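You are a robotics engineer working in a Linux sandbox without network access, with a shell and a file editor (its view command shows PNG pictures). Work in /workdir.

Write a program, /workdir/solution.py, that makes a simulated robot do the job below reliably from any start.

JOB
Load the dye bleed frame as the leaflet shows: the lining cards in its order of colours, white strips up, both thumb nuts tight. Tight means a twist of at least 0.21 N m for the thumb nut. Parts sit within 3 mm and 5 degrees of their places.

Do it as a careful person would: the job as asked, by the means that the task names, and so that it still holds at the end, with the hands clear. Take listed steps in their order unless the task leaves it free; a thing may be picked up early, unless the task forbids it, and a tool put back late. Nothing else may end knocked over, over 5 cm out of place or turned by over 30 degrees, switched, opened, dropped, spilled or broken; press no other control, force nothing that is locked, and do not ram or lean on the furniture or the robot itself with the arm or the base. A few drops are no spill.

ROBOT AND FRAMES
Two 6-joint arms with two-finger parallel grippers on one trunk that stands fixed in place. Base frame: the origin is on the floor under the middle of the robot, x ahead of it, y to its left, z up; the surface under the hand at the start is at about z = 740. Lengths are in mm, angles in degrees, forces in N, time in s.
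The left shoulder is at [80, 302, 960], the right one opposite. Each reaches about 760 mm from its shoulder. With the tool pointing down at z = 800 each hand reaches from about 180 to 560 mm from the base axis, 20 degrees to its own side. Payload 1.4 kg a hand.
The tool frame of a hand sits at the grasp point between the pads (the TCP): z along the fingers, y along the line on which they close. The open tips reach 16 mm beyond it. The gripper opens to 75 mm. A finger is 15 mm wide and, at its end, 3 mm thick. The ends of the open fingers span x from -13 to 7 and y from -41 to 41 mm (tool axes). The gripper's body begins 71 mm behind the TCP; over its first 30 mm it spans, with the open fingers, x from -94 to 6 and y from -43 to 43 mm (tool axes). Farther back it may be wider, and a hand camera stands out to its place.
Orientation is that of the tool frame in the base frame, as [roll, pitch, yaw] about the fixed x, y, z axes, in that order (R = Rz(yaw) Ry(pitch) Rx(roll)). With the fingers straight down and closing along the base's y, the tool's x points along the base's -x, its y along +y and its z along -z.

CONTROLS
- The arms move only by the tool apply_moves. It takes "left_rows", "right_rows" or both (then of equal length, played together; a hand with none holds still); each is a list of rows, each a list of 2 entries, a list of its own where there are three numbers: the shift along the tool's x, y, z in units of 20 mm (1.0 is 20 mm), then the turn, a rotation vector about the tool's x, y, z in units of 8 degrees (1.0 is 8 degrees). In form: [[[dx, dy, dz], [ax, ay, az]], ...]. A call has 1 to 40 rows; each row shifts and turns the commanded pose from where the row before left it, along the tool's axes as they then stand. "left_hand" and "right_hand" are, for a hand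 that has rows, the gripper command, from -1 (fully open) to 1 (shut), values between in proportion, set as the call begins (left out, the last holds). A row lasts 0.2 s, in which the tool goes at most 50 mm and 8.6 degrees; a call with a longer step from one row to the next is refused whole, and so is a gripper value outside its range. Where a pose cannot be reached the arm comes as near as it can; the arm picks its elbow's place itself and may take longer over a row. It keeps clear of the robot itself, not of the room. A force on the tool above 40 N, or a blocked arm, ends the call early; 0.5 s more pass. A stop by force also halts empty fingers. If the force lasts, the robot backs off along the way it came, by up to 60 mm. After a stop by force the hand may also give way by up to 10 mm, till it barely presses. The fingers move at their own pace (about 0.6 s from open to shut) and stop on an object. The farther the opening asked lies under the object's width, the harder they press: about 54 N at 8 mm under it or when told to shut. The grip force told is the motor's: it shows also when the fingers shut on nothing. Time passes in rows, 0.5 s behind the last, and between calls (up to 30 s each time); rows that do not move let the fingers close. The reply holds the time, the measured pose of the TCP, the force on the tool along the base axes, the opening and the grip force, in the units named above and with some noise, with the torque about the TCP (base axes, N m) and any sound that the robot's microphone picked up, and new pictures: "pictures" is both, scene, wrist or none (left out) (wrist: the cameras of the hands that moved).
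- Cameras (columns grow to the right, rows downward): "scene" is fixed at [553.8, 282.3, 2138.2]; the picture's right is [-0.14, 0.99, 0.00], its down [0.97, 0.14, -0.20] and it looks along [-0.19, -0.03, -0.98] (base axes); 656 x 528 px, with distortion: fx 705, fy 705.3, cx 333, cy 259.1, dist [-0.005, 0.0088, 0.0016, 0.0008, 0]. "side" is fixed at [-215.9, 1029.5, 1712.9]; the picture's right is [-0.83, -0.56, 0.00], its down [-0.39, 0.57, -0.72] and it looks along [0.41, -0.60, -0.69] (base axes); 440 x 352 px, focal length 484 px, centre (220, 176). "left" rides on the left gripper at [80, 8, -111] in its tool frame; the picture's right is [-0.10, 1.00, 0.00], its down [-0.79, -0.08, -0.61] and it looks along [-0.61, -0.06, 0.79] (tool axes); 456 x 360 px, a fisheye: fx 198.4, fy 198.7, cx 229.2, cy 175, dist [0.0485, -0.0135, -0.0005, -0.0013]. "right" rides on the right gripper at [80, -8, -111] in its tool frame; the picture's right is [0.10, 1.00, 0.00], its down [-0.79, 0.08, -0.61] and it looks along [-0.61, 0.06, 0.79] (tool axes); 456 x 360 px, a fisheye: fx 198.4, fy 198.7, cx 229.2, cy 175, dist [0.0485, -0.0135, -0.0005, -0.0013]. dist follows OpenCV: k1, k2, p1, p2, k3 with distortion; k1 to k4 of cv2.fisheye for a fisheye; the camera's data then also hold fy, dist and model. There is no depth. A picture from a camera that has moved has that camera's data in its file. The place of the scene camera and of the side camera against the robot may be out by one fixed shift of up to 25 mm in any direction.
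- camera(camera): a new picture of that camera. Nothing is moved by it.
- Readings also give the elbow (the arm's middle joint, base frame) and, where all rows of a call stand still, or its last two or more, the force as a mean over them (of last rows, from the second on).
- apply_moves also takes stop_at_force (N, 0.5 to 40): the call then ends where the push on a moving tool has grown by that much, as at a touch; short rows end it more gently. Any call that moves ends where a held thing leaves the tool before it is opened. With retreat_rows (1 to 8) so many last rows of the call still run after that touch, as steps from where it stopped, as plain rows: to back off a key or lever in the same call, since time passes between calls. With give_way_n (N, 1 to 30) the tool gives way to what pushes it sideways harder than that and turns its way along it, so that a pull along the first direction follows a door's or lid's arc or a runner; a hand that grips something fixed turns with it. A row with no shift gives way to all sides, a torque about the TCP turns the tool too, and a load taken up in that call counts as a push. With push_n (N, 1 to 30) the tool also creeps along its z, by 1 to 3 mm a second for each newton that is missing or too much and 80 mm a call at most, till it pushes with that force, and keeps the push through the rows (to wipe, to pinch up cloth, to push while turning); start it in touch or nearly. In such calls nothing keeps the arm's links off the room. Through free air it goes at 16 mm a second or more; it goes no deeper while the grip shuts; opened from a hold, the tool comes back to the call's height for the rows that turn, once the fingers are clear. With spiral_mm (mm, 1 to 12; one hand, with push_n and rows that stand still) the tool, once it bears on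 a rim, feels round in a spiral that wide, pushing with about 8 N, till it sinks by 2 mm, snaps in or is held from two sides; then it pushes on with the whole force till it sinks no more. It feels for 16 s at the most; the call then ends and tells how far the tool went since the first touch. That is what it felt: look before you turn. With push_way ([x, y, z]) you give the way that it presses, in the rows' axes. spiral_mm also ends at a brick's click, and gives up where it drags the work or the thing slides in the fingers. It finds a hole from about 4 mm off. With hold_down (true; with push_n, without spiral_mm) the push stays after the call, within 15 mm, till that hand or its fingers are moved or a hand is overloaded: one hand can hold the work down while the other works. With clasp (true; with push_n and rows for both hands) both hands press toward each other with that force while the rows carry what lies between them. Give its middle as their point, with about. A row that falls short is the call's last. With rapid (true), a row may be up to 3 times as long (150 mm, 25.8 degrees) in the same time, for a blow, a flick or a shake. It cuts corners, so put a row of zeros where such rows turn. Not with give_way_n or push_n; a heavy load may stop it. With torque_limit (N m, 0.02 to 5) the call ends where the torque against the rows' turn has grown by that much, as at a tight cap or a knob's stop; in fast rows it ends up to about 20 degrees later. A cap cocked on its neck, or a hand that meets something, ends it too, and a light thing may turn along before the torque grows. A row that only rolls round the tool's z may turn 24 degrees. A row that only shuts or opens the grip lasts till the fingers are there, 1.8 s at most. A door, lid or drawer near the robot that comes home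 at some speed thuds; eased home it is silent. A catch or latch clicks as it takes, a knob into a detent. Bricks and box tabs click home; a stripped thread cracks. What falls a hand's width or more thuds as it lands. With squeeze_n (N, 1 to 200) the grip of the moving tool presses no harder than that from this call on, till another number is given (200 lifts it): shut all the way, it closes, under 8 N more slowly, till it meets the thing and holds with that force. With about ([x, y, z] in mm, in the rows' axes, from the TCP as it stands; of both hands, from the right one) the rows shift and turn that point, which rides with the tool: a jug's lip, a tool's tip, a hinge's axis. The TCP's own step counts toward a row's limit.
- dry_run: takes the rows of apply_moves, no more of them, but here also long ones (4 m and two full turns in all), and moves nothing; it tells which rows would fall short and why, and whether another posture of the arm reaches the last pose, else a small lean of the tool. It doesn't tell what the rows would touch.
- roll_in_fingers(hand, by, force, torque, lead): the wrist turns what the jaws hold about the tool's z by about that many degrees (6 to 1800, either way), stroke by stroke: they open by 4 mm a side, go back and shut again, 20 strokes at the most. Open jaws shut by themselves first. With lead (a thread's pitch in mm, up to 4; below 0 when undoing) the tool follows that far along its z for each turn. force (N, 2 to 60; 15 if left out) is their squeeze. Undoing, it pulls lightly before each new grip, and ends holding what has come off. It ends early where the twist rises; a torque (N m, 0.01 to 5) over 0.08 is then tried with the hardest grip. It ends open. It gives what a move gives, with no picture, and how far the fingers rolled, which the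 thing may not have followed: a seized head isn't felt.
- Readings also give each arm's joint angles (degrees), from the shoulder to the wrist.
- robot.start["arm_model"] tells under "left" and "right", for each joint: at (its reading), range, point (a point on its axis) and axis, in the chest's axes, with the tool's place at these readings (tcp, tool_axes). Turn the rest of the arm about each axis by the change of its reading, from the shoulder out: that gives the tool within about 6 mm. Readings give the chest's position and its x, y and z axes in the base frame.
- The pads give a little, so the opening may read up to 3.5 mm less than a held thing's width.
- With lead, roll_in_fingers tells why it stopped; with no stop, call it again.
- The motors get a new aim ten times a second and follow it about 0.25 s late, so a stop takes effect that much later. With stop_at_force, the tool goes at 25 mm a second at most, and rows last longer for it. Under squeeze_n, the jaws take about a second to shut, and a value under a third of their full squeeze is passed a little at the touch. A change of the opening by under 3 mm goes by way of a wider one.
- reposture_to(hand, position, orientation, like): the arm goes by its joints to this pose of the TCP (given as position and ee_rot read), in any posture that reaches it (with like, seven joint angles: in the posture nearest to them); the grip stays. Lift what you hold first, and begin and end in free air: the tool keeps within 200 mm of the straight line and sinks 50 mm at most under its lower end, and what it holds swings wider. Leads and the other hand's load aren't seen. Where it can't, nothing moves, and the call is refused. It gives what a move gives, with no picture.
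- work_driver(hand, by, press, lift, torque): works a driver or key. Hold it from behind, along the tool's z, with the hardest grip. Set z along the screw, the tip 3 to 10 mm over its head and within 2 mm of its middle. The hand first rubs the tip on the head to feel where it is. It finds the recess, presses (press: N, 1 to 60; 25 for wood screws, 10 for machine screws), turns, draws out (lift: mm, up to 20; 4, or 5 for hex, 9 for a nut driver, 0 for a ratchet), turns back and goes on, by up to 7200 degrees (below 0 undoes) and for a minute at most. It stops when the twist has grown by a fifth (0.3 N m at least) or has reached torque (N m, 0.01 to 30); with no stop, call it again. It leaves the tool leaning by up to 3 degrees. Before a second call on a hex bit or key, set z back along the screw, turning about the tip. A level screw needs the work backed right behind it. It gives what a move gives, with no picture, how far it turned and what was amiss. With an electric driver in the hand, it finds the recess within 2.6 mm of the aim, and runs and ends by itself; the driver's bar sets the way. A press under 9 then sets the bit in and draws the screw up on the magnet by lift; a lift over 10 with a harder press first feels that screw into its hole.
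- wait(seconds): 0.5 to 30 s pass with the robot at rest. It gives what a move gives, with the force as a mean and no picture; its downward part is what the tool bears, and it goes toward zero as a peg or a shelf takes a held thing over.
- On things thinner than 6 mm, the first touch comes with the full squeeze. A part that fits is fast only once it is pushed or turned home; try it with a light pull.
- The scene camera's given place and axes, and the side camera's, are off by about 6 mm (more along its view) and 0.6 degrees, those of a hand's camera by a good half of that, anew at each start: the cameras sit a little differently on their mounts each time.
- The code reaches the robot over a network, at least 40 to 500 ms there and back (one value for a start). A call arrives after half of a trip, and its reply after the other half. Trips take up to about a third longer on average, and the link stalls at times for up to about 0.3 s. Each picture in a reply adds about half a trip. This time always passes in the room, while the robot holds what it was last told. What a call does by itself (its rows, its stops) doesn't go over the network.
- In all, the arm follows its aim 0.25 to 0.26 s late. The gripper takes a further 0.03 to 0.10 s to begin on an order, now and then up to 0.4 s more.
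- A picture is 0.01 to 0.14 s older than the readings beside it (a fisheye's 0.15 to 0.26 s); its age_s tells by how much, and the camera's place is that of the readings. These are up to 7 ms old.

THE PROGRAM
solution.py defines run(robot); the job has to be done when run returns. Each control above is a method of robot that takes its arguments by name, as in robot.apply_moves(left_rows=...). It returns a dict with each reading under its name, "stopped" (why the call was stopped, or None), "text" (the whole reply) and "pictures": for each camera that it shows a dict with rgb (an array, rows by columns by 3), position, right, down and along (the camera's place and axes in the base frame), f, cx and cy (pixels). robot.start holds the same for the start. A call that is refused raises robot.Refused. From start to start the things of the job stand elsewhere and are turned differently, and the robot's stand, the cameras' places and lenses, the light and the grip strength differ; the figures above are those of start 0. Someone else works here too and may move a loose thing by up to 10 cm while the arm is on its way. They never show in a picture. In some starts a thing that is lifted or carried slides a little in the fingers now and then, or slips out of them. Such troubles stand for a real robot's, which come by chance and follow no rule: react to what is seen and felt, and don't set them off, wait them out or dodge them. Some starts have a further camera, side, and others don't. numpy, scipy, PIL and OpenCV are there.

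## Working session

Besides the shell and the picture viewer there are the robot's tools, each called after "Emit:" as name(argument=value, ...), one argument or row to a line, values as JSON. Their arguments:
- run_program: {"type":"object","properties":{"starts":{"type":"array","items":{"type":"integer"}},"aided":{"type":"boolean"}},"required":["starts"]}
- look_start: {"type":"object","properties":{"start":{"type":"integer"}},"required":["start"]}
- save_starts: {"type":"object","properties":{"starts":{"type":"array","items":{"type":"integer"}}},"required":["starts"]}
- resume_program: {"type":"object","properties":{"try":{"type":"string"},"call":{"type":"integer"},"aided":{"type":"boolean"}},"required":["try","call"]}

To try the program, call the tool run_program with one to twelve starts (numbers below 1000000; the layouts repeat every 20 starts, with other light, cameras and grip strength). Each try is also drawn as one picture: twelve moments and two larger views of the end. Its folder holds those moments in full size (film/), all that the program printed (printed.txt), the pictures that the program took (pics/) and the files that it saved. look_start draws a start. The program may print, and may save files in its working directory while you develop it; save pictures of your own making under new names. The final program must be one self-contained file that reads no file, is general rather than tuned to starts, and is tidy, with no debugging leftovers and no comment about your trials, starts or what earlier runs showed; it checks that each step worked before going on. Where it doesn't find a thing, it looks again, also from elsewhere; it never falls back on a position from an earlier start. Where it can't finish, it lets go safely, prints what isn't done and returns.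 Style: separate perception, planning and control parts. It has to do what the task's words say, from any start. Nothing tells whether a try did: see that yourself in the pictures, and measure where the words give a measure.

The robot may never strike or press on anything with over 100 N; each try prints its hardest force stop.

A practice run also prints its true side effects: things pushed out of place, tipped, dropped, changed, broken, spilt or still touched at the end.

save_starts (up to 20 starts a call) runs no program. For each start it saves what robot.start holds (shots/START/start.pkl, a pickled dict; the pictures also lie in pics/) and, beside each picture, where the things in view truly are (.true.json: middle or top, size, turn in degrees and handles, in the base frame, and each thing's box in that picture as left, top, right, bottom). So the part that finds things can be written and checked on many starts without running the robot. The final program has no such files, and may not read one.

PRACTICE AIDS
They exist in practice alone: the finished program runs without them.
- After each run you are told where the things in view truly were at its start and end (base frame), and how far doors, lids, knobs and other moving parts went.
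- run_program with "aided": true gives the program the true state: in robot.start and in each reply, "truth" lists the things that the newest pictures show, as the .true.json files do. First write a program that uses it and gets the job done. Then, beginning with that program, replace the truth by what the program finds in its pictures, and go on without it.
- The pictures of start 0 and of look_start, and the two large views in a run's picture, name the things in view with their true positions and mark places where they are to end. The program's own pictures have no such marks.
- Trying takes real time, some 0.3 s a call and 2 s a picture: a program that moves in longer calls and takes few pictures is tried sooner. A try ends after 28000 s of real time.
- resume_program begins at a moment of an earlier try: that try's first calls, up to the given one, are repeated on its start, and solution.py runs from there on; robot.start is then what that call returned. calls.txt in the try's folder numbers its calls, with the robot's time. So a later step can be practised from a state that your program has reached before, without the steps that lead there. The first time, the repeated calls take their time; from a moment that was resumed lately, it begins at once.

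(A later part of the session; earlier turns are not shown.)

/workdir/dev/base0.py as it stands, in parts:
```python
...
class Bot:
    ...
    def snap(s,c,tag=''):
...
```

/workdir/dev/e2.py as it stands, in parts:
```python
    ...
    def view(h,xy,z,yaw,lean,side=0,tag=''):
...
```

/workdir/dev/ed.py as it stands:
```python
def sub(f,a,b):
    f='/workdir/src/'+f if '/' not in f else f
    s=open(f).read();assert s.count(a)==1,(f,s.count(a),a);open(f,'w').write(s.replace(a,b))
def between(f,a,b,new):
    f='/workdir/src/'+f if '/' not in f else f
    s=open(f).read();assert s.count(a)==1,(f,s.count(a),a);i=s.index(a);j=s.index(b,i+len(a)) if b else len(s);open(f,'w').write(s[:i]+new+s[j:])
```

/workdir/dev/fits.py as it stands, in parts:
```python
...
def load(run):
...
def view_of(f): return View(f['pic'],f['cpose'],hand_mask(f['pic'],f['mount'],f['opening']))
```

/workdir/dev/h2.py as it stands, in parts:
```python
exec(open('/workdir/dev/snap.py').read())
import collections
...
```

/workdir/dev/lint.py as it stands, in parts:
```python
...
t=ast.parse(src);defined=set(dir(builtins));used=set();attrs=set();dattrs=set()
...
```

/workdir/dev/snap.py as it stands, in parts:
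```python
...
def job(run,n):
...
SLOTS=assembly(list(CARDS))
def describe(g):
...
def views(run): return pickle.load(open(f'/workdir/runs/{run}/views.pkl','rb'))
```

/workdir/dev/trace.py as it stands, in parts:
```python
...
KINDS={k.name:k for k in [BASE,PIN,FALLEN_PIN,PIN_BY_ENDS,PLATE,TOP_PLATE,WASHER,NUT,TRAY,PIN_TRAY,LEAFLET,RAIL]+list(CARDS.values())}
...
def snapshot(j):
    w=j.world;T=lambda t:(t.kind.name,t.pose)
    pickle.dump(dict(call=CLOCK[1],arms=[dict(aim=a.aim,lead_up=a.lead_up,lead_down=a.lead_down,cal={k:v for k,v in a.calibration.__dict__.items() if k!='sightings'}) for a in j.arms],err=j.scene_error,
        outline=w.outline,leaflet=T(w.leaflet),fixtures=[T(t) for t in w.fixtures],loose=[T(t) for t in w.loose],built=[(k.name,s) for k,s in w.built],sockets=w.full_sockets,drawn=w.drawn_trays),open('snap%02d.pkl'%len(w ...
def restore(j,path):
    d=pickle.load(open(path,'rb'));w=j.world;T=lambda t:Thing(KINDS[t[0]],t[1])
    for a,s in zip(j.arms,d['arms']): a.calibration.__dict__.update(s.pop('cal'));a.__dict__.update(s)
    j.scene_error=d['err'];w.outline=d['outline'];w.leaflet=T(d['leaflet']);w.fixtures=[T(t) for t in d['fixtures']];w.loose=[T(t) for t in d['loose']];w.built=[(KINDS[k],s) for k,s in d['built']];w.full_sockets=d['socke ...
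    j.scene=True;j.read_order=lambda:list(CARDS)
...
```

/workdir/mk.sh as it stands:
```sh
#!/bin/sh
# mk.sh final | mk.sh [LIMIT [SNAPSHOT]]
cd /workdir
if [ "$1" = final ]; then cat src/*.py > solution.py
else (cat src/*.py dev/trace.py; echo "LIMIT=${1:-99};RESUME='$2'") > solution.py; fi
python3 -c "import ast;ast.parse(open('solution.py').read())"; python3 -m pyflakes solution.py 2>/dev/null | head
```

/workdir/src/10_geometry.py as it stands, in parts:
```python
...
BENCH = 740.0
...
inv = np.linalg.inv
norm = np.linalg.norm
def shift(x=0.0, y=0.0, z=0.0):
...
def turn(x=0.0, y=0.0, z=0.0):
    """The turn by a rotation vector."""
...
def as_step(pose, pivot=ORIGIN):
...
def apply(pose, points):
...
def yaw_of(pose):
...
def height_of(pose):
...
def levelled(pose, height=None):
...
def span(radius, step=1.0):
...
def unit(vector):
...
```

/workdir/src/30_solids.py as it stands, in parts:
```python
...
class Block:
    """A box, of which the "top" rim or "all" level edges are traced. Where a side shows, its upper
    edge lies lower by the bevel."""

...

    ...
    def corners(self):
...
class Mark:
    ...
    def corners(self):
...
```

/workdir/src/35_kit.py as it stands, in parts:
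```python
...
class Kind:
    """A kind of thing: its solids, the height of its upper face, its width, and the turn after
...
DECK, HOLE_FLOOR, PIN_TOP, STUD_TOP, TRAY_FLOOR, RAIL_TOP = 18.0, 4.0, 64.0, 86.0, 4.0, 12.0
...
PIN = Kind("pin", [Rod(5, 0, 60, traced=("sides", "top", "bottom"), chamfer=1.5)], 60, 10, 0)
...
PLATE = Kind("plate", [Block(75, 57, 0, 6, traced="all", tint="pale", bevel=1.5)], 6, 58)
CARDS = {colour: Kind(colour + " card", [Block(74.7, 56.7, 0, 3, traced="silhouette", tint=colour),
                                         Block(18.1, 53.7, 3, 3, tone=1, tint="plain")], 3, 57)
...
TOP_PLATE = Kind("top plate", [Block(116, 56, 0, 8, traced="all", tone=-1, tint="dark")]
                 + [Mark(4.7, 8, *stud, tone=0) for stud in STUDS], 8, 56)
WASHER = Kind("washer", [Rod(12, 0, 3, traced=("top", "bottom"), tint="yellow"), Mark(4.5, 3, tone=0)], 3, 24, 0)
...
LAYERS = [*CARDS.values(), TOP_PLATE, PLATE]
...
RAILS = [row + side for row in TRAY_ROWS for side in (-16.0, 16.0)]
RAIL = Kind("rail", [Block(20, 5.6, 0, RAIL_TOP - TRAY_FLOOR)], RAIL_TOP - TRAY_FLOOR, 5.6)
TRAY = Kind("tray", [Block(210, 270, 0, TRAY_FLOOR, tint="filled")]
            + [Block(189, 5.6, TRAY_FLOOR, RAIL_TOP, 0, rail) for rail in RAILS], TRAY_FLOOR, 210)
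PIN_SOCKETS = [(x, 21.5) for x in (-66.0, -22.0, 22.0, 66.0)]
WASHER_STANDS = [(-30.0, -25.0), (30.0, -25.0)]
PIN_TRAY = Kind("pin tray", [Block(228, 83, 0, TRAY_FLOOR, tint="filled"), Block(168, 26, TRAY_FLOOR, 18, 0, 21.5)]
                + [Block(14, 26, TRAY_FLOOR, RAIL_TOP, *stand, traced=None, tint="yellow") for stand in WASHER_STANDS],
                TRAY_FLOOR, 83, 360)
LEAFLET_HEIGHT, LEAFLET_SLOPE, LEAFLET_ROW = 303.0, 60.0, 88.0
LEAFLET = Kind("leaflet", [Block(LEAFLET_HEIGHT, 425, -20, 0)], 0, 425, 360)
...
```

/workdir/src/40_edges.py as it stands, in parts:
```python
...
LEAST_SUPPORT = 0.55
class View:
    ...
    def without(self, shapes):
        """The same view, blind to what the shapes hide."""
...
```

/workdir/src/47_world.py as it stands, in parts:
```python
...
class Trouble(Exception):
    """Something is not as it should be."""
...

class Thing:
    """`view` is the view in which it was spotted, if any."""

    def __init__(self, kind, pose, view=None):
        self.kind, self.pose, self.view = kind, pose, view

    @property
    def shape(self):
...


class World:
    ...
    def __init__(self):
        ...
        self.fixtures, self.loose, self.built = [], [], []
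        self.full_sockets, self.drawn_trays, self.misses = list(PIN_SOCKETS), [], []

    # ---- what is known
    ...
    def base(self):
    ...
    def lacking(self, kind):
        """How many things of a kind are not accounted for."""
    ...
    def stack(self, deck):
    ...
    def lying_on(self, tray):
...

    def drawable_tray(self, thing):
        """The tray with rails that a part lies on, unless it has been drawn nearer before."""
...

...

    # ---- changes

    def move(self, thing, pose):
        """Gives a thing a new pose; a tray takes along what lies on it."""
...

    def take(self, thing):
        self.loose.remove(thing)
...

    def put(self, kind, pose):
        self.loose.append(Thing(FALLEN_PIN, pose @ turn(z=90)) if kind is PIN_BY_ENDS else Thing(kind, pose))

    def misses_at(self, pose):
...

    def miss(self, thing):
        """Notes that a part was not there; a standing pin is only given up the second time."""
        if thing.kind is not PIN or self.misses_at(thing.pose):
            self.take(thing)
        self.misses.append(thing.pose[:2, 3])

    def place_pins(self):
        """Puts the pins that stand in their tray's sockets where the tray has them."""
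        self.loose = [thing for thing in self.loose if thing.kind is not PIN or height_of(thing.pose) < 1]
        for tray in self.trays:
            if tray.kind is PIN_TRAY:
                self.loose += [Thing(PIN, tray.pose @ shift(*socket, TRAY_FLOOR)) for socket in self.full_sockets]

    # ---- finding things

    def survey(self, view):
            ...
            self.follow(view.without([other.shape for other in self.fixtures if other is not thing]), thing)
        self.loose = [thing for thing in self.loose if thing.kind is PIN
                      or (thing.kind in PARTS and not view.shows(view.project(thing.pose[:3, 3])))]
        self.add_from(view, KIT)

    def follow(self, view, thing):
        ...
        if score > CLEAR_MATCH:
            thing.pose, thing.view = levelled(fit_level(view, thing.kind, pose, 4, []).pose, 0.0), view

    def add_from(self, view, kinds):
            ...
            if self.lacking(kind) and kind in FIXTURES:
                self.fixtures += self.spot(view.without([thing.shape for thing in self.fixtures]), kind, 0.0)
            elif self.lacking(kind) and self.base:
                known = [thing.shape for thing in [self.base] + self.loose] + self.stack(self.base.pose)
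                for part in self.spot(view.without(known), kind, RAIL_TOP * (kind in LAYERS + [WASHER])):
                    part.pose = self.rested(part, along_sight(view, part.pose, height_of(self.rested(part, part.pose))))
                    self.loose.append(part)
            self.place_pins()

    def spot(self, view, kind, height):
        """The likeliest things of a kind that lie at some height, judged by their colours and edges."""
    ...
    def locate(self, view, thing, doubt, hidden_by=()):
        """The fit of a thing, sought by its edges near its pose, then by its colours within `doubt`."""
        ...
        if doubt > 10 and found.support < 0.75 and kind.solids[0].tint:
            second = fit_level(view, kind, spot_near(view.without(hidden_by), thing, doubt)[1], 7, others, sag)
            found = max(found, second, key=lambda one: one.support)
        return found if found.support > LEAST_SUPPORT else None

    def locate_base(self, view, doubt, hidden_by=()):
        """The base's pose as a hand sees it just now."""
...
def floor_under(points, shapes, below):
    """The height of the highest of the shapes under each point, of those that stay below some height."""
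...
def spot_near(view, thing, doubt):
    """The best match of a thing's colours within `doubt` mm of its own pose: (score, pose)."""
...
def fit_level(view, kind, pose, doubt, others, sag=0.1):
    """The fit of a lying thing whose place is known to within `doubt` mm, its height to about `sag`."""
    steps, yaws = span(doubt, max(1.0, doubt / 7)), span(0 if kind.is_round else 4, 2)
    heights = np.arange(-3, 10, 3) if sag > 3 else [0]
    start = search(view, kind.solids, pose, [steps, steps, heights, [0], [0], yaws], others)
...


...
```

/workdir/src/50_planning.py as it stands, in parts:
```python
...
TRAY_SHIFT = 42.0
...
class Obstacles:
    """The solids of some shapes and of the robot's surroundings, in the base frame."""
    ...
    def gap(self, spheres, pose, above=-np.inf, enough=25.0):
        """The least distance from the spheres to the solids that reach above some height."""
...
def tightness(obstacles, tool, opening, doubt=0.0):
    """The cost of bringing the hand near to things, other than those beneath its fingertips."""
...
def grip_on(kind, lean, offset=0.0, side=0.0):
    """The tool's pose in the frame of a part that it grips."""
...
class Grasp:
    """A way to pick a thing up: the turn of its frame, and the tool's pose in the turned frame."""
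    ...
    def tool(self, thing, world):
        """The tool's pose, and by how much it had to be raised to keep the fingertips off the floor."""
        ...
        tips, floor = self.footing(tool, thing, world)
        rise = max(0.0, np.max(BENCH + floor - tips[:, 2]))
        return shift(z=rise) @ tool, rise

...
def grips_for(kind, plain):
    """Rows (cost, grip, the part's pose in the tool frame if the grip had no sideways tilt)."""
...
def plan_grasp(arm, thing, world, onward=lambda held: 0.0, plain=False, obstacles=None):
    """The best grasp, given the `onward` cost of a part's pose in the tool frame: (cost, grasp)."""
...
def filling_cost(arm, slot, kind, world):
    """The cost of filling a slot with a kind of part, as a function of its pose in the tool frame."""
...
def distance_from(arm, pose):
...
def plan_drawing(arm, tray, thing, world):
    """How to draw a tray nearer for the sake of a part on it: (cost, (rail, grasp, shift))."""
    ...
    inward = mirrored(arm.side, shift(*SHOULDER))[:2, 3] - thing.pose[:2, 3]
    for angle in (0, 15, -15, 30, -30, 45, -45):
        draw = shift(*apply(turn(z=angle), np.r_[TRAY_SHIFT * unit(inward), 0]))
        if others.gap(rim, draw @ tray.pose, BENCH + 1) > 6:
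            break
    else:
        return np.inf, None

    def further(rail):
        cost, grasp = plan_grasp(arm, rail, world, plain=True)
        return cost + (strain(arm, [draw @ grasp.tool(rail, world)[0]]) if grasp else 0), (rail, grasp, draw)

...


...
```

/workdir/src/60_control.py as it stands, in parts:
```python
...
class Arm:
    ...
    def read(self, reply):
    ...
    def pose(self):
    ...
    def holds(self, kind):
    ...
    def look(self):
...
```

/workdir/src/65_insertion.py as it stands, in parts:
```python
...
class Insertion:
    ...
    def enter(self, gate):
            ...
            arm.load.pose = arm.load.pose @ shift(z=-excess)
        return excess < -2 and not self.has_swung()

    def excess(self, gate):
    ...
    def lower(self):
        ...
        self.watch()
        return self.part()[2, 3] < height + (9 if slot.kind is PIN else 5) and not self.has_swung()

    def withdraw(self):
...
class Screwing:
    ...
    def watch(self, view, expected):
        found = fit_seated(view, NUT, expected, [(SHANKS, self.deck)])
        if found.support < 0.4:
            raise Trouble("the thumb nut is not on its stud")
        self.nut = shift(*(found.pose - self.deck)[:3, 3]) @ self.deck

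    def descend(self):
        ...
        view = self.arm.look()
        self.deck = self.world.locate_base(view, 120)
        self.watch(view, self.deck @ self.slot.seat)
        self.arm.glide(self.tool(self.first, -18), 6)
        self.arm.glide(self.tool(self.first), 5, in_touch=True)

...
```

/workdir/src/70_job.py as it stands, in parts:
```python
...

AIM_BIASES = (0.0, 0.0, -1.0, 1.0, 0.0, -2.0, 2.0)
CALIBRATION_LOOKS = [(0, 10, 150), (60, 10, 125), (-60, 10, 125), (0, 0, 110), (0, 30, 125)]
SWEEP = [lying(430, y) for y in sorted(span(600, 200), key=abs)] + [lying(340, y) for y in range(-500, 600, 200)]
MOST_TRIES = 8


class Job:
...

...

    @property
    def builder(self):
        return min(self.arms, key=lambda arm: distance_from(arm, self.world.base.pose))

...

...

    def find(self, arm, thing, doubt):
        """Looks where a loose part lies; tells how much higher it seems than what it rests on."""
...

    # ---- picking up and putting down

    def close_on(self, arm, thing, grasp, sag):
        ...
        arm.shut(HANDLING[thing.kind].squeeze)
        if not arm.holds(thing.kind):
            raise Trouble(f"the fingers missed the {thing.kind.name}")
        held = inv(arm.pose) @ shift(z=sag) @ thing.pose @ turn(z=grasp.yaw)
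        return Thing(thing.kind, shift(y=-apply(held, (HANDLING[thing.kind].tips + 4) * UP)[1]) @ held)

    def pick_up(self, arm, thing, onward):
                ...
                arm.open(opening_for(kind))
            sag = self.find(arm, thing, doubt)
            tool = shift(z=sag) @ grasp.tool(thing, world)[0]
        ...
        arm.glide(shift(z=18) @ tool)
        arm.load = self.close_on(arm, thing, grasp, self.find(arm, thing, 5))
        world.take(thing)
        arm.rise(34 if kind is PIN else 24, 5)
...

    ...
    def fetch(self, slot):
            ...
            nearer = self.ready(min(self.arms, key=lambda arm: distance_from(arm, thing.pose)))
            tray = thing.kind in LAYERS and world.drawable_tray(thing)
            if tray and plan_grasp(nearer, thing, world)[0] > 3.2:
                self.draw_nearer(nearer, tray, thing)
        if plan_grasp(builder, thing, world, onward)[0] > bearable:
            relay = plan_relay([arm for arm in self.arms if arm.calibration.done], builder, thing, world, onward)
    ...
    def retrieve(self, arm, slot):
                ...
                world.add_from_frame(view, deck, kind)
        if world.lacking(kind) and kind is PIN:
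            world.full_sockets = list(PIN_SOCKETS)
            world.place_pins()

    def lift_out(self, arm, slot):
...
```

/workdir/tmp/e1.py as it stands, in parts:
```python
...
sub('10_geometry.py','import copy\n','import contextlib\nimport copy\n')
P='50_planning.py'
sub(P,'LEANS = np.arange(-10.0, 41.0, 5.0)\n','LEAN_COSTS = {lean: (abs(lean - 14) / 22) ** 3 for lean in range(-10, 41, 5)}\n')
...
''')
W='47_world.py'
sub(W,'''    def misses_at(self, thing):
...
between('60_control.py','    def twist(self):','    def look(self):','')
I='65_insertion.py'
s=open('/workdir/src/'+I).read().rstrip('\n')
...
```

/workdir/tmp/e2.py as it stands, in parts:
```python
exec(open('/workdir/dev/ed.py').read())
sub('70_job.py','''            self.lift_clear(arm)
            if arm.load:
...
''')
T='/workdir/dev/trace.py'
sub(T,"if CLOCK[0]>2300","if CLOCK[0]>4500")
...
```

View /workdir/tmp/a.png

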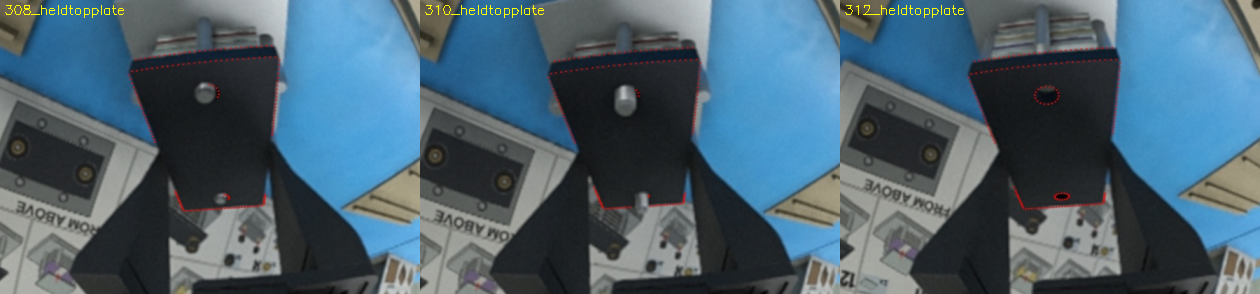

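```bash
cd /workdir && python3 - <<'E'
exec(open('dev/ed.py').read())
sub('35_kit.py','''Block(74.7, 56.7, 0, 3, traced="silhouette", tint=colour)''','''Block(74.7, 56.7, 0, 3, traced="silhouette", tint=colour)''')
sub('30_solids.py','''    """A box, of which the "top" rim or "all" level edges are traced. Where a side shows, its upper
    edge lies lower by the bevel."""''','''    """A box, of which the "top" rim, the "silhouette" or "all" of these edges are traced. Where a
    side shows, its upper edge lies lower by the bevel."""''')
E
cat > dev/p1.py <<'E'
exec(open('/workdir/dev/h2.py').read().split("if __name__")[0])
for r in sorted(glob.glob('/workdir/runs/022_*')):
    run=r.split('/')[-1];V,F=views(run);out=[]
    for n,tag,vi,kn,p0,p1,oth in F:
        if tag=='level' and kn in('pin','washer'):
            tr=[p for k,p in oth if k=='pin tray' ] 
            j=job(run,0 if kn=='pin' else min(14,max(int(f[-6:-4]) for f in glob.glob(r+'/snap*'))));w=j.world;tray=[t for t in w.trays if t.kind is PIN_TRAY][0]
            v=view_of(V[vi]);homes=[shift(*s,4) for s in PIN_SOCKETS] if kn=='pin' else [shift(*s,12) for s in WASHER_STANDS]
            f=w.locate(v,tray,12)
            if not f: out.append('%d %s NONE'%(n,kn[0]));continue
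            d=min((as_step(inv(f.pose@h)@p1)[:3] for h in homes),key=norm)
            out.append('%d%s %.2f (%.0f %.0f %.0f)'%(n,kn[0],f.support,*d))
    print(run[9:],'|'.join(out))
E
python3 dev/p1.py
```

```text
1 12p 0.80 (-1 1 -1)|13p 0.81 (-0 1 -0)|25p 0.79 (-1 1 0)|26p 0.84 (-1 -1 1)|37p 0.84 (-2 1 -1)|38p 0.84 (-1 1 -0)|51p 0.80 (-0 6 2)|52p 0.81 (1 1 0)|318w 0.97 (-0 2 -1)|319w 0.97 (0 2 -2)|377w 0.93 (1 1 -1)|378w 0.98 (1 1 -0)|381w 0.93 (139 10 -9)|382w 0.97 (139 10 -10)
12 12p 0.85 (1 1 -1)|13p 0.86 (2 1 -1)|23p 0.79 (1 1 -2)|24p 0.80 (0 0 -0)|37p 0.86 (0 0 -1)|38p 0.88 (-0 1 0)|48p 0.77 (-1 0 0)|49p 0.76 (-1 1 -1)|351w 0.81 (2 1 0)|352w 0.78 (-2 4 -2)|364w 0.82 (2 4 -2)|365w 0.77 (2 3 -2)
13 12p 0.84 (2 1 -3)|13p 0.90 (2 1 -1)|23p 0.82 (-0 1 -2)|24p 0.83 (0 1 -1)|37p 0.86 (0 1 -1)|38p 0.83 (-0 1 -2)|54p 0.83 (-2 0 -1)|55p 0.82 (-1 -0 -0)|374w 0.87 (1 1 0)|375w 0.76 (-2 4 -2)|391w 0.92 (-1 1 -0)|392w 0.79 (1 4 -2)
16 12p 0.78 (-0 -0 1)|13p 0.84 (2 -0 -1)|23p 0.78 (-1 -0 1)|24p 0.81 (0 -0 0)|34p 0.74 (0 -0 -1)|35p 0.81 (2 -0 0)|45p 0.92 (1 1 -4)|46p 0.89 (-0 1 -1)
19 11p 0.80 (-2 1 -4)|12p 0.78 (-2 1 -3)|23p 0.83 (-1 1 -3)|24p 0.85 (0 1 -1)|63p 0.80 (2 -0 -1)|64p 0.84 (1 -0 0)|75p 0.81 (-0 2 -1)|76p 0.86 (1 3 -4)|364w 0.95 (1 1 -1)|365w 0.75 (2 1 0)|379w 0.96 (-0 2 -2)|380w 0.97 (0 2 -1)
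3 12p 0.87 (1 -1 1)|13p 0.83 (1 -1 1)|23p 0.86 (1 1 -1)|24p 0.84 (1 1 1)|34p 0.79 (9 9 -3)|35p 0.81 (4 9 -1)|47p 0.79 (1 2 -3)|48p 0.86 (0 2 -4)|285w 0.95 (1 0 0)|286w 0.95 (1 0 0)|300w 0.94 (0 2 0)|301w 0.96 (1 3 -1)
4 12p 0.71 (1 -0 -2)|13p 0.75 (2 -0 -1)|24p 0.77 (1 -0 -1)|25p 0.82 (3 -0 -1)|36p 0.79 (1 -0 -2)|37p 0.81 (-0 -0 1)|47p 0.93 (-1 1 -1)|48p 0.91 (-1 1 -0)
5 25p 0.85 (-1 1 -4)|26p 0.82 (-1 1 -3)|35p 0.84 (0 1 -2)|36p 0.81 (-0 1 -0)|48p 0.75 (16 9 -4)|49p 0.88 (4 9 -3)|50p 0.82 (7 9 -0)|52p 0.80 (1 9 -3)|53p 0.78 (-0 9 -3)|68p 0.85 (2 -1 -3)|69p 0.88 (1 -1 -2)
6 12p 0.81 (-2 1 -3)|13p 0.79 (-1 1 -2)|29p 0.82 (-3 1 -3)|30p 0.83 (0 1 -1)|40p 0.82 (1 -0 -2)|41p 0.82 (2 -1 0)|51p 0.76 (-1 -0 1)|52p 0.87 (-1 -1 2)
7 12p 0.74 (1 -0 -1)|13p 0.71 (2 -0 -1)|25p 0.74 (3 0 -3)|26p 0.72 (2 -0 -1)|37p 0.73 (2 0 -3)|38p 0.71 (0 -0 -0)|51p 0.80 (-1 0 -1)|52p 0.93 (-0 1 -2)|408w 0.91 (1 1 0)|409w 0.91 (1 1 -0)|410w 0.96 (1 1 -1)|413w 0.91 (-138 -10 -16)|414w 0.95 (-142 -15 -12)|438w 0.95 (-0 1 -1)|439w 0.99 (0 1 -1)
8 12p 0.81 (-0 1 -2)|13p 0.81 (-0 1 -1)|23p 0.82 (1 1 -1)|24p 0.75 (-0 2 -2)|34p 0.82 (2 -0 -2)|35p 0.85 (3 -1 -0)|45p 0.76 (-0 1 -1)|46p 0.76 (-1 -0 0)|286w 0.96 (1 1 -0)|287w 0.91 (1 1 -0)|301w 0.95 (-1 1 -0)|302w 0.97 (-1 1 -0)
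9 15p 0.79 (3 1 -4)|16p 0.83 (4 1 -2)|27p 0.79 (2 -0 -1)|28p 0.78 (3 -1 -1)|39p 0.75 (3 -0 -3)|40p 0.81 (3 -0 -0)|50p 0.78 (-0 3 -1)|51p 0.89 (-2 -2 0)
```

```bash
cd /workdir && cat > dev/d9.py <<'E'
exec(open('/workdir/dev/snap.py').read())
j=job('022_start9',12);w=j.world;arm=j.builder
print(arm.side,[(t.kind.name,t.pose[:2,3].round(),round(yaw_of(t.pose))) for t in w.fixtures+w.loose])
thing=j.nearest(PLATE);tray=[t for t in w.trays if thing in w.lying_on(t)][0]
for a in j.arms:
    print(a.side,a.calibration.done,distance_from(a,thing.pose),plan_grasp(a,thing,w)[0])
a=min(j.arms,key=lambda a:distance_from(a,thing.pose))
print(plan_drawing(a,tray,thing,w)[0])
for along in span(75,25):
    print(along,['%.1f'%plan_grasp(a,Thing(RAIL,tray.pose@shift(along,across,TRAY_FLOOR)),w,plain=True)[0] for across in RAILS])
E
python3 dev/d9.py; grep -n "DRAW\|TROUBLE\|FILL 1[0-9]" runs/022_start9/out.txt | tail -20; n=$(grep -n "FILL 12" runs/022_start9/out.txt | head -1 | cut -d: -f1); sed -n "$n,$((n+14))p" runs/022_start9/out.txt | cut -c1-250
```

```text
left [('tray', array([481., -75.]), 92), ('tray', array([510., 500.]), 107), ('pin tray', array([448., 221.]), -87), ('base', array([586., 180.]), 88), ('top plate', array([577., -72.]), 92), ('plate', array([624., 478.]), 107), ('thumb nut', array([330., 293.]), 0), ('thumb nut', array([594., 309.]), 0), ('washer', array([424., 191.]), 0)]
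left True 591.4177546328108 inf
right True 960.783456984182 inf
inf
-75 ['inf', 'inf', 'inf', 'inf', 'inf', 'inf']
-50 ['inf', 'inf', 'inf', 'inf', 'inf', 'inf']
-25 ['inf', 'inf', 'inf', 'inf', 'inf', 'inf']
0 ['inf', 'inf', 'inf', 'inf', 'inf', 'inf']
25 ['inf', 'inf', 'inf', 'inf', 'inf', 'inf']
50 ['inf', 'inf', 'inf', 'inf', 'inf', 'inf']
75 ['inf', 'inf', 'inf', 'inf', 'inf', 'inf']
549: 840.3 #552 !!! TROUBLE the plate cannot be gripped
551: 847.1 #555 === FILL 12 plate
552: 847.1 #555 DRAW left
555: 855.4 #557 !!! TROUBLE the plate cannot be gripped
557: 862.2 #560 === FILL 12 plate
558: 862.2 #560 DRAW left
561: 870.6 #562 !!! TROUBLE the plate cannot be gripped
563: 877.5 #565 === FILL 12 plate
564: 877.5 #565 DRAW left
567: 885.8 #567 !!! TROUBLE the plate cannot be gripped
569: 892.5 #570 === FILL 12 plate
570: 892.5 #570 DRAW left
573: 900.7 #572 !!! TROUBLE the plate cannot be gripped
575: 907.5 #575 === FILL 12 plate
576: 907.5 #575 DRAW left
580: 915.9 #577 !!! TROUBLE the plate cannot be gripped
582: 923.0 #580 === FILL 12 plate
583: 923.0 #580 DRAW left
587: 931.4 #582 !!! TROUBLE the plate cannot be gripped
588: 931.4 #582 !!! TROUBLE nothing helped
 819.6 #545 === FILL 12 plate
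 819.6 #545 DRAW left
 824.8 #547     level tray [ 1.44  0.11  1.56 -0.07 -0.28  0.05] sup 0.74 ev 324 z 1.6 v266
 824.8 #547     level tray [ 0.38  7.07  1.56 -0.07 -0.3  -1.18] sup 0.75 ev 325 z 1.6 v267
 824.8 #547 pick left plate [623.57 479.21 752.  ]
 824.8 #547 !!! TROUBLE the plate cannot be gripped
 831.9 #549 survey [('tray', 475, -74, 0), ('tray', 510, 499, 0), ('pin t', 447, 221, 0), ('base', 585, 181, 0), ('top p', 577, -71, 12), ('plate', 624, 477, 12), ('thumb', 330, 292, 0), ('thumb', 594, 309, 0), ('washe', 424, 191, 12)] v268
 831.9 #550 === FILL 12 plate
 831.9 #550 DRAW left
 840.3 #552     level tray [-1.07 -4.48  0.48 -0.11 -0.27 -0.1 ] sup 0.89 ev 432 z 0.5 v269
 840.3 #552 pick left plate [628.63 477.84 752.  ]
 840.3 #552 !!! TROUBLE the plate cannot be gripped
 847.1 #554 survey [('tray', 475, -74, 0), ('tray', 511, 501, 0), ('pin t', 447, 220, 0), ('base', 585, 181, 0), ('top p', 577, -71, 12), ('plate', 624, 477, 12), ('thumb', 330, 292, 0), ('thumb', 594, 309, 0), ('washe', 424, 191, 12)] v270
 847.1 #555 === FILL 12 plate
 847.1 #555 DRAW left
```

```bash
cd /workdir && for f in runs/022_*/out.txt; do grep -A6 "DRAW" $f | grep "shut [0-9]\.\|DRAW" | head -4 | sed "s|^|${f:14:2} |"; done; ls runs | grep -v "^02[02]\|^019" | tail -5; grep -c "shut [3-5]\." runs/02[01]*/out.txt | grep -v ":0"
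```

```text
1/  978.6 #590 DRAW right
16  798.3 #492 DRAW right
16  817.8 #497 DRAW right
16  837.1 #502 DRAW right
16  857.3 #507 DRAW right
19 1157.0 #597 DRAW left
19 1256.0 #656 DRAW right
3/  868.4 #510 DRAW right
4/  759.9 #505 DRAW right
4/  778.7 #510 DRAW right
4/  797.2 #515 DRAW right
4/  816.2 #520 DRAW right
6/  724.8 #404 DRAW right
6/  752.7 #412 DRAW right
6/  772.7 #417 DRAW right
6/  792.6 #422 DRAW right
9/  819.6 #545 DRAW left
9/  831.9 #550 DRAW left
9/  847.1 #555 DRAW left
9/  862.2 #560 DRAW left
017_start10
018_start0
018_start10
018_start15
018_start2
```

```bash
cd /workdir && python3 - <<'E'
exec(open('dev/ed.py').read())
# kit: homes
between('35_kit.py','PIN_SOCKETS = ','LEAFLET_HEIGHT,','''HOMES = {PIN: [shift(x, 21.5, TRAY_FLOOR) for x in (-66.0, -22.0, 22.0, 66.0)],
         WASHER: [shift(x, -25.0, RAIL_TOP) for x in (-30.0, 30.0)]}
PIN_TRAY = Kind("pin tray", [Block(228, 83, 0, TRAY_FLOOR, tint="filled"), Block(168, 26, TRAY_FLOOR, 18, 0, 21.5)]
                + [Block(14, 26, TRAY_FLOOR, RAIL_TOP, *home[:2, 3], traced=None, tint="yellow")
                   for home in HOMES[WASHER]], TRAY_FLOOR, 83, 360)
''')
W='47_world.py'
between(W,'class Thing:','    @property\n    def shape(','''class Thing:
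    """`view` is the view in which it was spotted, if any; a part `at_home` has its place on the pin tray."""

    def __init__(self, kind, pose, view=None, at_home=False):
        self.kind, self.pose, self.view, self.at_home = kind, pose, view, at_home

''')
sub(W,'''        self.full_sockets, self.drawn_trays, self.misses = list(PIN_SOCKETS), [], []
''','''        self.drawn_trays, self.misses = [], []
''')
between(W,'    def drawable_tray(self, thing):','    # ---- changes','''    def tray_under(self, thing):
        return next((tray for tray in self.trays if thing in self.lying_on(tray)), None)

    def is_drawable(self, tray):
        """Whether a tray has rails and has not been drawn nearer before."""
        return tray.kind is TRAY and all(norm(tray.pose[:2, 3] - place) > 150 for place in self.drawn_trays)

    def rested(self, thing, pose):
        """The pose in which a part comes to rest on what lies beneath it, from near a given one."""
        level, half = levelled(pose), np.abs(thing.kind.solids[0].corners()[:, :2]).max(axis=0) - 3
        feet = np.array(list(itertools.product(*(np.linspace(-h, h, int(h) + 1) for h in half * (half > 3)), [0])))
        bearers = self.fixtures + [other for other in self.loose if other.kind in LAYERS and thing.kind not in LAYERS]
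        shapes = [bearer.shape for bearer in bearers] + (self.stack(self.base.pose) if self.built else [])
        floor = floor_under(apply(level, feet), shapes, height_of(pose) + 20)
        plane = np.c_[np.ones(len(feet)), feet[:, :2]]
        limits = [(None, None)] + [(-0.7, 0.7) if np.ptp(along) else (0, 0) for along in feet.T[:2]]
        height, slope_x, slope_y = linprog([1, 0, 0], -plane, -floor, bounds=limits).x
        return levelled(pose, height) @ turn(*np.degrees(np.arctan([slope_y, -slope_x])))

''')
between(W,'    def take(self, thing):','    def put(self, kind, pose):','')
between(W,'    def miss(self, thing):','    # ---- finding things','''    def miss(self, thing):
        """Notes that a part was not there; one at home is only given up the second time."""
        if thing in self.loose and (not thing.at_home or self.misses_at(thing.pose)):
            self.loose.remove(thing)
        self.misses.append(thing.pose[:2, 3])

    def stock(self, kind):
        """Takes all the homes of a kind of part to be filled."""
        self.loose = [thing for thing in self.loose if not (thing.at_home and thing.kind is kind)]
        self.loose += [Thing(kind, tray.pose @ home, at_home=True)
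                       for tray in self.trays if tray.kind is PIN_TRAY for home in HOMES[kind]]

''')
sub(W,'''        self.loose = [thing for thing in self.loose if thing.kind is PIN
''','''        self.loose = [thing for thing in self.loose if thing.at_home
''')
sub(W,'''            thing.pose, thing.view = levelled(fit_level(view, thing.kind, pose, 4, []).pose, 0.0), view
''','''            self.move(thing, levelled(fit_level(view, thing.kind, pose, 4, []).pose, 0.0))
            thing.view = view
''')
sub(W,'''                self.fixtures += self.spot(view.without([thing.shape for thing in self.fixtures]), kind, 0.0)
''','''                self.fixtures += self.spot(view.without([thing.shape for thing in self.fixtures]), kind, 0.0)
                for stocked in HOMES if kind is PIN_TRAY else []:
                    self.stock(stocked)
''')
sub(W,'''                    self.loose.append(part)
            self.place_pins()
''','''                    self.loose.append(part)
''')
sub(W,'''            second = fit_level(view, kind, spot_near(view.without(hidden_by), thing, doubt)[1], 7, others, sag)
            found = max(found, second, key=lambda one: one.support)
        return found if found.support > LEAST_SUPPORT else None
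''','''            _, start = spot_near(view.without(hidden_by), thing, doubt)
            found = max([found] + [fit_level(view, kind, start @ turn(z=yaw), 7, others, sag)
                                   for yaw in np.arange(0, kind.period or 180, 180)], key=lambda one: one.support)
        return found if found.support > LEAST_SUPPORT else None

    def find(self, view, thing, doubt):
        """Notes where a hand sees a loose part; tells how much higher it seems than what it rests on."""
        tray = self.tray_under(thing)
        if thing.at_home:
            seen = self.locate(view, tray, doubt)
            if not seen:
                raise Trouble("the pin tray is not where it was")
            self.move(tray, levelled(seen.pose, 0.0))
        found = self.locate(view, thing, 4 if thing.at_home else doubt)
        if not found:
            self.miss(thing)
            raise Trouble(f"the {thing.kind.name} is not where it was")
        offset = (found.pose - thing.pose)[:2, 3]
        if thing.at_home:
            thing.pose = shift(*offset) @ thing.pose
        else:
            if tray and norm(offset) < 18:
                self.move(tray, shift(*offset) @ tray.pose)
            thing.pose = self.rested(thing, found.pose)
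        return height_of(found.pose) - height_of(thing.pose)
''')
sub(W,'''    steps, yaws = span(doubt, max(1.0, doubt / 7)), span(0 if kind.is_round else 4, 2)
''','''    steps = span(doubt, max(1.0, doubt / 7))
    yaws = span(0 if kind.is_round else 4, min(2.0, 110 / kind.solids[0].reach))
''')
P='50_planning.py'
sub(P,'''        rise = max(0.0, np.max(BENCH + floor - tips[:, 2]))
''','''        rise = max(0.0, np.max(BENCH + floor - tips[:, 2] - np.repeat([0.0, 2.5], 4)))
''')
sub(P,'''    for angle in (0, 15, -15, 30, -30, 45, -45):
        draw = shift(*apply(turn(z=angle), np.r_[TRAY_SHIFT * unit(inward), 0]))
        if others.gap(rim, draw @ tray.pose, BENCH + 1) > 6:
            break
    else:
        return np.inf, None

    def further(rail):
        cost, grasp = plan_grasp(arm, rail, world, plain=True)
''','''    for angle in (0, 15, -15, 30, -30, 45, -45, 60, -60):
        draw = shift(*apply(turn(z=angle), np.r_[TRAY_SHIFT * unit(inward), 0]))
        if others.gap(rim, draw @ tray.pose, BENCH + 1) > 6:
            break
    else:
        return np.inf, None
    obstacles = Obstacles(world.shapes(but=tray))

    def further(rail):
        cost, grasp = plan_grasp(arm, rail, world, plain=True, obstacles=obstacles)
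''')
I='65_insertion.py'
sub(I,'''        return excess < -2 and not self.has_swung()
''','''        at_release = self.slot.seat[2, 3] + self.placement.drop + slack - gate.height
        return excess < max(-2.0, at_release + 1.5) and not self.has_swung()
''')
sub(I,'''        return self.part()[2, 3] < height + (9 if slot.kind is PIN else 5) and not self.has_swung()
''','''        leeway = {PIN: 9, TOP_PLATE: 14, WASHER: 10}.get(slot.kind, 5)
        return self.part()[2, 3] < height + leeway and not self.has_swung()
''')
sub(I,'''        if found.support < 0.4:
            raise Trouble("the thumb nut is not on its stud")
        self.nut = shift(*(found.pose - self.deck)[:3, 3]) @ self.deck
''','''        if found.support > 0.3:
            self.nut = shift(*(found.pose - self.deck)[:3, 3]) @ self.deck
''')
sub(I,'''        self.deck = self.world.locate_base(view, 120)
        self.watch(view, self.deck @ self.slot.seat)
''','''        self.deck = self.world.locate_base(view, 120)
        self.nut = self.deck @ self.slot.seat @ shift(z=5)
        self.watch(view, self.deck @ self.slot.seat)
''')
J='70_job.py'
sub(J,'AIM_BIASES = (0.0, 0.0, -1.0, 1.0, 0.0, -2.0, 2.0)','AIM_BIASES = (0.4, 0.4, 1.4, -0.6, 0.4, 1.4, -0.6, 2.4, -1.6)')
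between(J,'    def find(self, arm, thing, doubt):','    # ---- picking up','')
sub(J,'''        if not arm.holds(thing.kind):
            raise''','''        if not arm.holds(thing.kind):
            self.world.miss(thing)
            raise''')
sub(J,'sag = self.find(arm, thing, doubt)','sag = world.find(arm.look(), thing, doubt)')
sub(J,'''self.find(arm, thing, 5))
        world.take(thing)''','''world.find(arm.look(), thing, 5))
        world.loose.remove(thing)''')
sub(J,'''            tray = thing.kind in LAYERS and world.drawable_tray(thing)
            if tray and plan_grasp(nearer, thing, world)[0] > 3.2:
                self.draw_nearer(nearer, tray, thing)
''','''            view = self.look_at(nearer, thing.pose[:3, 3], 0, 5, 90)
            if view:
                world.find(view, thing, 30)
            tray = world.tray_under(thing)
            if (tray and world.is_drawable(tray) and distance_from(nearer, thing.pose) > FAR
                    and plan_grasp(nearer, thing, world)[0] > 3.2):
                self.draw_nearer(nearer, tray, thing)
''')
sub(J,'MOST_TRIES = 8\n','FAR = 520.0\nMOST_TRIES = 8\n')
sub(J,'''        if world.lacking(kind) and kind is PIN:
            world.full_sockets = list(PIN_SOCKETS)
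            world.place_pins()
''','''        if world.lacking(kind) and kind in HOMES:
            world.stock(kind)
''')
T='dev/trace.py'
sub(T,"T=lambda t:(t.kind.name,t.pose)","T=lambda t:(t.kind.name,t.pose,t.at_home)")
sub(T,"sockets=w.full_sockets,","")
sub(T,"T=lambda t:Thing(KINDS[t[0]],t[1])","T=lambda t:Thing(KINDS[t[0]],t[1],at_home=t[2] if len(t)>2 else t[0] in('pin','washer'))")
sub(T,"w.full_sockets=d['sockets'];","")
S='dev/snap.py'
sub(S,"T=lambda t:Thing(KINDS[t[0]],t[1])","T=lambda t:Thing(KINDS[t[0]],t[1],at_home=t[2] if len(t)>2 else t[0] in('pin','washer'))")
sub(S,"w.full_sockets=d['sockets'];","")
E
python3 dev/d9.py 2>&1 | head -5; python3 dev/lint.py; python3 - <<'E'
import pickle
print(pickle.load(open('/workdir/runs/022_start9/snap12.pkl','rb'))['call'])
E
```

```text
left [('tray', array([481., -75.]), 92), ('tray', array([510., 500.]), 107), ('pin tray', array([448., 221.]), -87), ('base', array([586., 180.]), 88), ('top plate', array([577., -72.]), 92), ('plate', array([624., 478.]), 107), ('thumb nut', array([330., 293.]), 0), ('thumb nut', array([594., 309.]), 0), ('washer', array([424., 191.]), 0)]
left True 591.4177546328108 inf
right True 960.783456984182 inf
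1.1596925897957497
-75 ['inf', 'inf', 'inf', 'inf', 'inf', 'inf']
undefined set()
unused set()
unknown attrs set()
unread attrs {'force'}
long [467, 616, 1072, 1142, 1218, 1263, 1301, 1379, 1417, 1513, 1990] lines 2296
545
```

```bash
cd /workdir && ./mk.sh 13 /workdir/runs/022_start9/snap12.pkl
```

```text
(no output)
```

Emit:
resume_program(
  try="022_start9",
  call=545,
  aided=true,
)

```text
start 9: the program ran to its end; ended at 972 s after 55 calls; force stops 0; side effects: none; picture: runs/023_start9/film.png
truly, at the start (base frame, mm): frame base middle [596.0, 193.0, 783.0], turned 89.0 degrees; red lining card middle [493.0, -117.0, 753.0], turned -88.0 degrees; acrylic plate middle [441.0, 424.0, 755.0], turned -72.0 degrees; green lining card middle [388.0, -11.0, 753.0], turned -88.0 degrees; acrylic plate middle [408.0, 528.0, 755.0], turned -72.0 degrees; yellow lining card middle [488.0, -7.0, 753.0], turned -88.0 degrees; acrylic plate middle [536.0, 454.0, 755.0], turned -72.0 degrees; acrylic plate middle [632.0, 484.0, 755.0], turned -72.0 degrees; purple lining card middle [393.0, -121.0, 753.0], turned -88.0 degrees; guide pin middle [479.0, 299.0, 774.0], turned -87.0 degrees; guide pin middle [481.0, 256.0, 774.0], turned -87.0 degrees; guide pin middle [484.0, 212.0, 774.0], turned -87.0 degrees; acrylic plate middle [503.0, 559.0, 755.0], turned -72.0 degrees; guide pin middle [486.0, 168.0, 774.0], turned -87.0 degrees; brass washer middle [434.0, 261.0, 753.0], turned -87.0 degrees; brass washer middle [437.0, 201.0, 753.0], turned -87.0 degrees
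truly, at the end (base frame, mm): frame base middle [596.0, 193.0, 783.0], turned 89.0 degrees; red lining card middle [594.0, 195.0, 765.0], turned -91.0 degrees; acrylic plate middle [596.0, 194.0, 761.0], turned 89.0 degrees; green lining card middle [595.0, 195.0, 774.0], turned -90.0 degrees; acrylic plate middle [595.0, 193.0, 770.0], turned 89.0 degrees; yellow lining card middle [595.0, 194.0, 783.0], turned -91.0 degrees; acrylic plate middle [594.0, 193.0, 778.0], turned 89.0 degrees; acrylic plate middle [604.0, 474.0, 755.0], turned -72.0 degrees; purple lining card middle [596.0, 194.0, 792.0], turned -91.0 degrees; guide pin middle [561.0, 221.0, 774.0], turned -1.0 degrees; guide pin middle [631.0, 220.0, 774.0], turned -16.0 degrees; guide pin middle [560.0, 167.0, 774.0], turned -13.0 degrees; acrylic plate middle [594.0, 194.0, 787.0], turned 89.0 degrees; guide pin middle [630.0, 166.0, 774.0], turned -121.0 degrees; brass washer middle [434.0, 261.0, 753.0], turned -87.0 degrees; brass washer middle [437.0, 201.0, 753.0], turned -87.0 degrees
Trouble: the plate cannot be gripped.
Trouble: the plate cannot be gripped.
Trouble: the plate cannot be gripped.
Trouble: the plate cannot be gripped.
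Trouble: the plate cannot be gripped.
Trouble: the plate cannot be gripped.
Trouble: the plate cannot be gripped.
Trouble: the plate cannot be gripped.
Not done: plate, top plate, washer, washer, thumb nut, thumb nut
```

```bash
cd /workdir; head -24 runs/023_start9/out.txt | cut -c1-170; cat > dev/d9.py <<'E'
exec(open('/workdir/dev/snap.py').read())
j=job('022_start9',12);w=j.world;arm=j.builder
thing=j.nearest(PLATE);tray=w.tray_under(thing)
onward=filling_cost(arm,SLOTS[12],PLATE,w)
print('easiest',min(cost + onward(held) for cost, _, held in grips_for(PLATE, True)))
for d in (0,15,30,45,60,80):
    t=Thing(PLATE,shift(*(d*unit(np.r_[[60,300]-thing.pose[:2,3],0])))@thing.pose);w2=copy.copy(w);w2.loose=[];w2.fixtures=[Thing(TRAY,t.pose@inv(thing.pose)@tray.pose)]+[f for f in w.fixtures if f is not tray]
    c,g=plan_grasp(arm,t,w2);c2,g2=plan_grasp(arm,t,w2,onward);print(d,round(distance_from(arm,t.pose)),c,g and describe(g),c2,g2 and describe(g2))
E
python3 dev/d9.py
```

```text
 819.6 #545 === FILL 12 plate
 824.4 #547     level plate [ 0.14 -1.88  2.08  0.67 -0.19 -0.3 ] sup 0.95 ev 77 z 14.1 v001
 824.4 #547 DRAW left
 827.1 #549     level tray [ 1.09  2.42  1.57 -0.03 -0.18  0.1 ] sup 0.76 ev 324 z 1.6 v002
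 836.8 #552     level tray [-0.31 -3.41  0.96  0.02 -0.62  0.02] sup 0.82 ev 328 z 1.0 v003
 839.1 #554     settle True [ 0.22  0.25 -0.71  0.05  0.3  -0.89]
 843.1 #556   shut 5.5 tips [6.12 6.06 8.76 8.71] [-2.4 -1.7  0.1]
 848.4 #559 pick left plate [589.26 467.88 752.  ]
 848.4 #559 !!! TROUBLE the plate cannot be gripped
 857.1 #562 survey [('tray', 475, -74, 0), ('tray', 485, 491, 0), ('pin t', 447, 220, 0), ('base', 585, 181, 0), ('washe', 424, 191, 12), ('top p', 577, -71, 12), ('plate
 857.1 #563 === FILL 12 plate
 866.2 #565     level plate [-2.36 -2.38  1.24  0.55 -0.2  -0.67] sup 0.81 ev 65 z 13.2 v005
 866.2 #565 pick left plate [598.39 466.48 752.  ]
 866.2 #565 !!! TROUBLE the plate cannot be gripped
 874.6 #568 survey [('tray', 475, -74, 0), ('tray', 485, 491, 0), ('pin t', 447, 221, 0), ('base', 585, 181, 0), ('washe', 424, 191, 12), ('top p', 577, -71, 12), ('plate
 874.6 #569 === FILL 12 plate
 883.2 #571     level plate [-2.03 -2.35  1.08  0.59 -0.39 -0.48] sup 0.79 ev 61 z 13.1 v007
 883.2 #571 pick left plate [598.24 466.74 752.  ]
 883.2 #571 !!! TROUBLE the plate cannot be gripped
 891.5 #574 survey [('tray', 475, -74, 0), ('tray', 485, 491, 0), ('pin t', 447, 220, 0), ('base', 585, 181, 0), ('washe', 424, 191, 12), ('top p', 577, -71, 12), ('plate
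 891.5 #575 === FILL 12 plate
 900.1 #577     level plate [-2.5  -2.05  1.34  0.54 -0.12 -0.69] sup 0.80 ev 61 z 13.3 v009
 900.1 #577 pick left plate [598.12 466.21 752.  ]
 900.1 #577 !!! TROUBLE the plate cannot be gripped
easiest 2.7908534086565684
0 591 inf None inf None
15 576 inf None inf None
30 561 inf None inf None
45 546 inf None inf None
60 531 2.431510462408065 yaw 180 lean 10 side 4 off -1 5.249671371728992 yaw 0 lean 20 side -4 off -2
80 511 1.542575642411359 yaw 0 lean 15 side 0 off -1 4.351763733304276 yaw 0 lean 20 side 0 off -2
```

```bash
cd /workdir && cat >> dev/d9.py <<'E'
for d in (30,45):
    t=Thing(PLATE,shift(*(d*unit(np.r_[[60,300]-thing.pose[:2,3],0])))@thing.pose);w2=copy.copy(w);w2.loose=[];w2.fixtures=[Thing(TRAY,t.pose@inv(thing.pose)@tray.pose)]+[f for f in w.fixtures if f is not tray]
    ob=Obstacles(w2.shapes())
    for side in (4,6,8,10,12,14):
        R=[]
        for lean in (-10,0,15,30):
          best=None
          for yaw,sg in itertools.product((0,180),(1,-1)):
            g=Grasp(yaw,grip_on(PLATE,lean,0,sg*side));tool,rise=g.tool(t,w2);jj=arm.calibration.joints(tool)
            r=(round(min(joint_margin(jj),joint_margin(arm.calibration.joints(shift(z=22)@tool))),1),round(joint_margin(jj),1),round(rise,1),round(max(tightness(ob,tool,o) for o in (58,73)),1))
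            best=max(best,r) if best else r
          R.append(tuple(float(x) for x in best))
        print(d,side,R)
E
python3 dev/d9.py | tail -12
```

```text
30 4 [(-6.5, -6.5, 0.0, 0.7), (-6.5, -6.5, 0.0, 0.7), (-6.5, -6.5, 0.0, 0.7), (-6.5, -6.5, 0.0, 0.7)]
30 6 [(-6.5, -6.5, 0.0, inf), (-6.5, -6.5, 0.0, inf), (-6.5, -6.5, 0.0, inf), (-6.5, -6.5, 0.0, inf)]
30 8 [(-6.5, -2.7, 2.0, inf), (1.0, 2.7, 2.0, inf), (2.2, 4.0, 2.0, inf), (-4.0, -0.6, 2.0, inf)]
30 10 [(3.3, 4.4, 4.1, inf), (6.4, 7.5, 4.1, inf), (7.3, 8.4, 4.1, inf), (4.3, 5.6, 4.1, inf)]
30 12 [(7.7, 8.5, 6.2, inf), (10.2, 11.0, 6.2, inf), (10.9, 11.9, 6.2, inf), (8.5, 9.5, 6.2, inf)]
30 14 [(11.0, 11.7, 8.3, inf), (13.2, 14.0, 8.3, inf), (14.0, 14.8, 8.3, inf), (11.8, 12.7, 8.3, inf)]
45 4 [(-6.5, -6.5, 0.0, 0.7), (-1.9, 0.6, 0.0, 0.7), (-0.5, 1.8, 0.0, 0.7), (-6.5, -5.7, 0.0, 0.7)]
45 6 [(2.0, 3.3, 0.0, inf), (5.1, 6.3, 0.0, inf), (5.8, 7.1, 0.0, inf), (2.6, 4.1, 0.0, inf)]
45 8 [(6.9, 7.7, 2.0, inf), (9.2, 10.1, 2.0, inf), (9.8, 10.8, 2.0, inf), (7.4, 8.5, 2.0, inf)]
45 10 [(10.4, 11.1, 4.1, inf), (12.4, 13.2, 4.1, inf), (13.0, 13.9, 4.1, inf), (10.9, 11.8, 4.1, inf)]
45 12 [(13.3, 13.9, 6.2, inf), (15.2, 15.9, 6.2, inf), (15.8, 16.6, 6.2, inf), (13.9, 14.6, 6.2, inf)]
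45 14 [(15.8, 16.4, 8.3, inf), (17.6, 18.3, 8.3, inf), (18.2, 19.0, 8.3, inf), (16.5, 17.1, 8.3, inf)]
```

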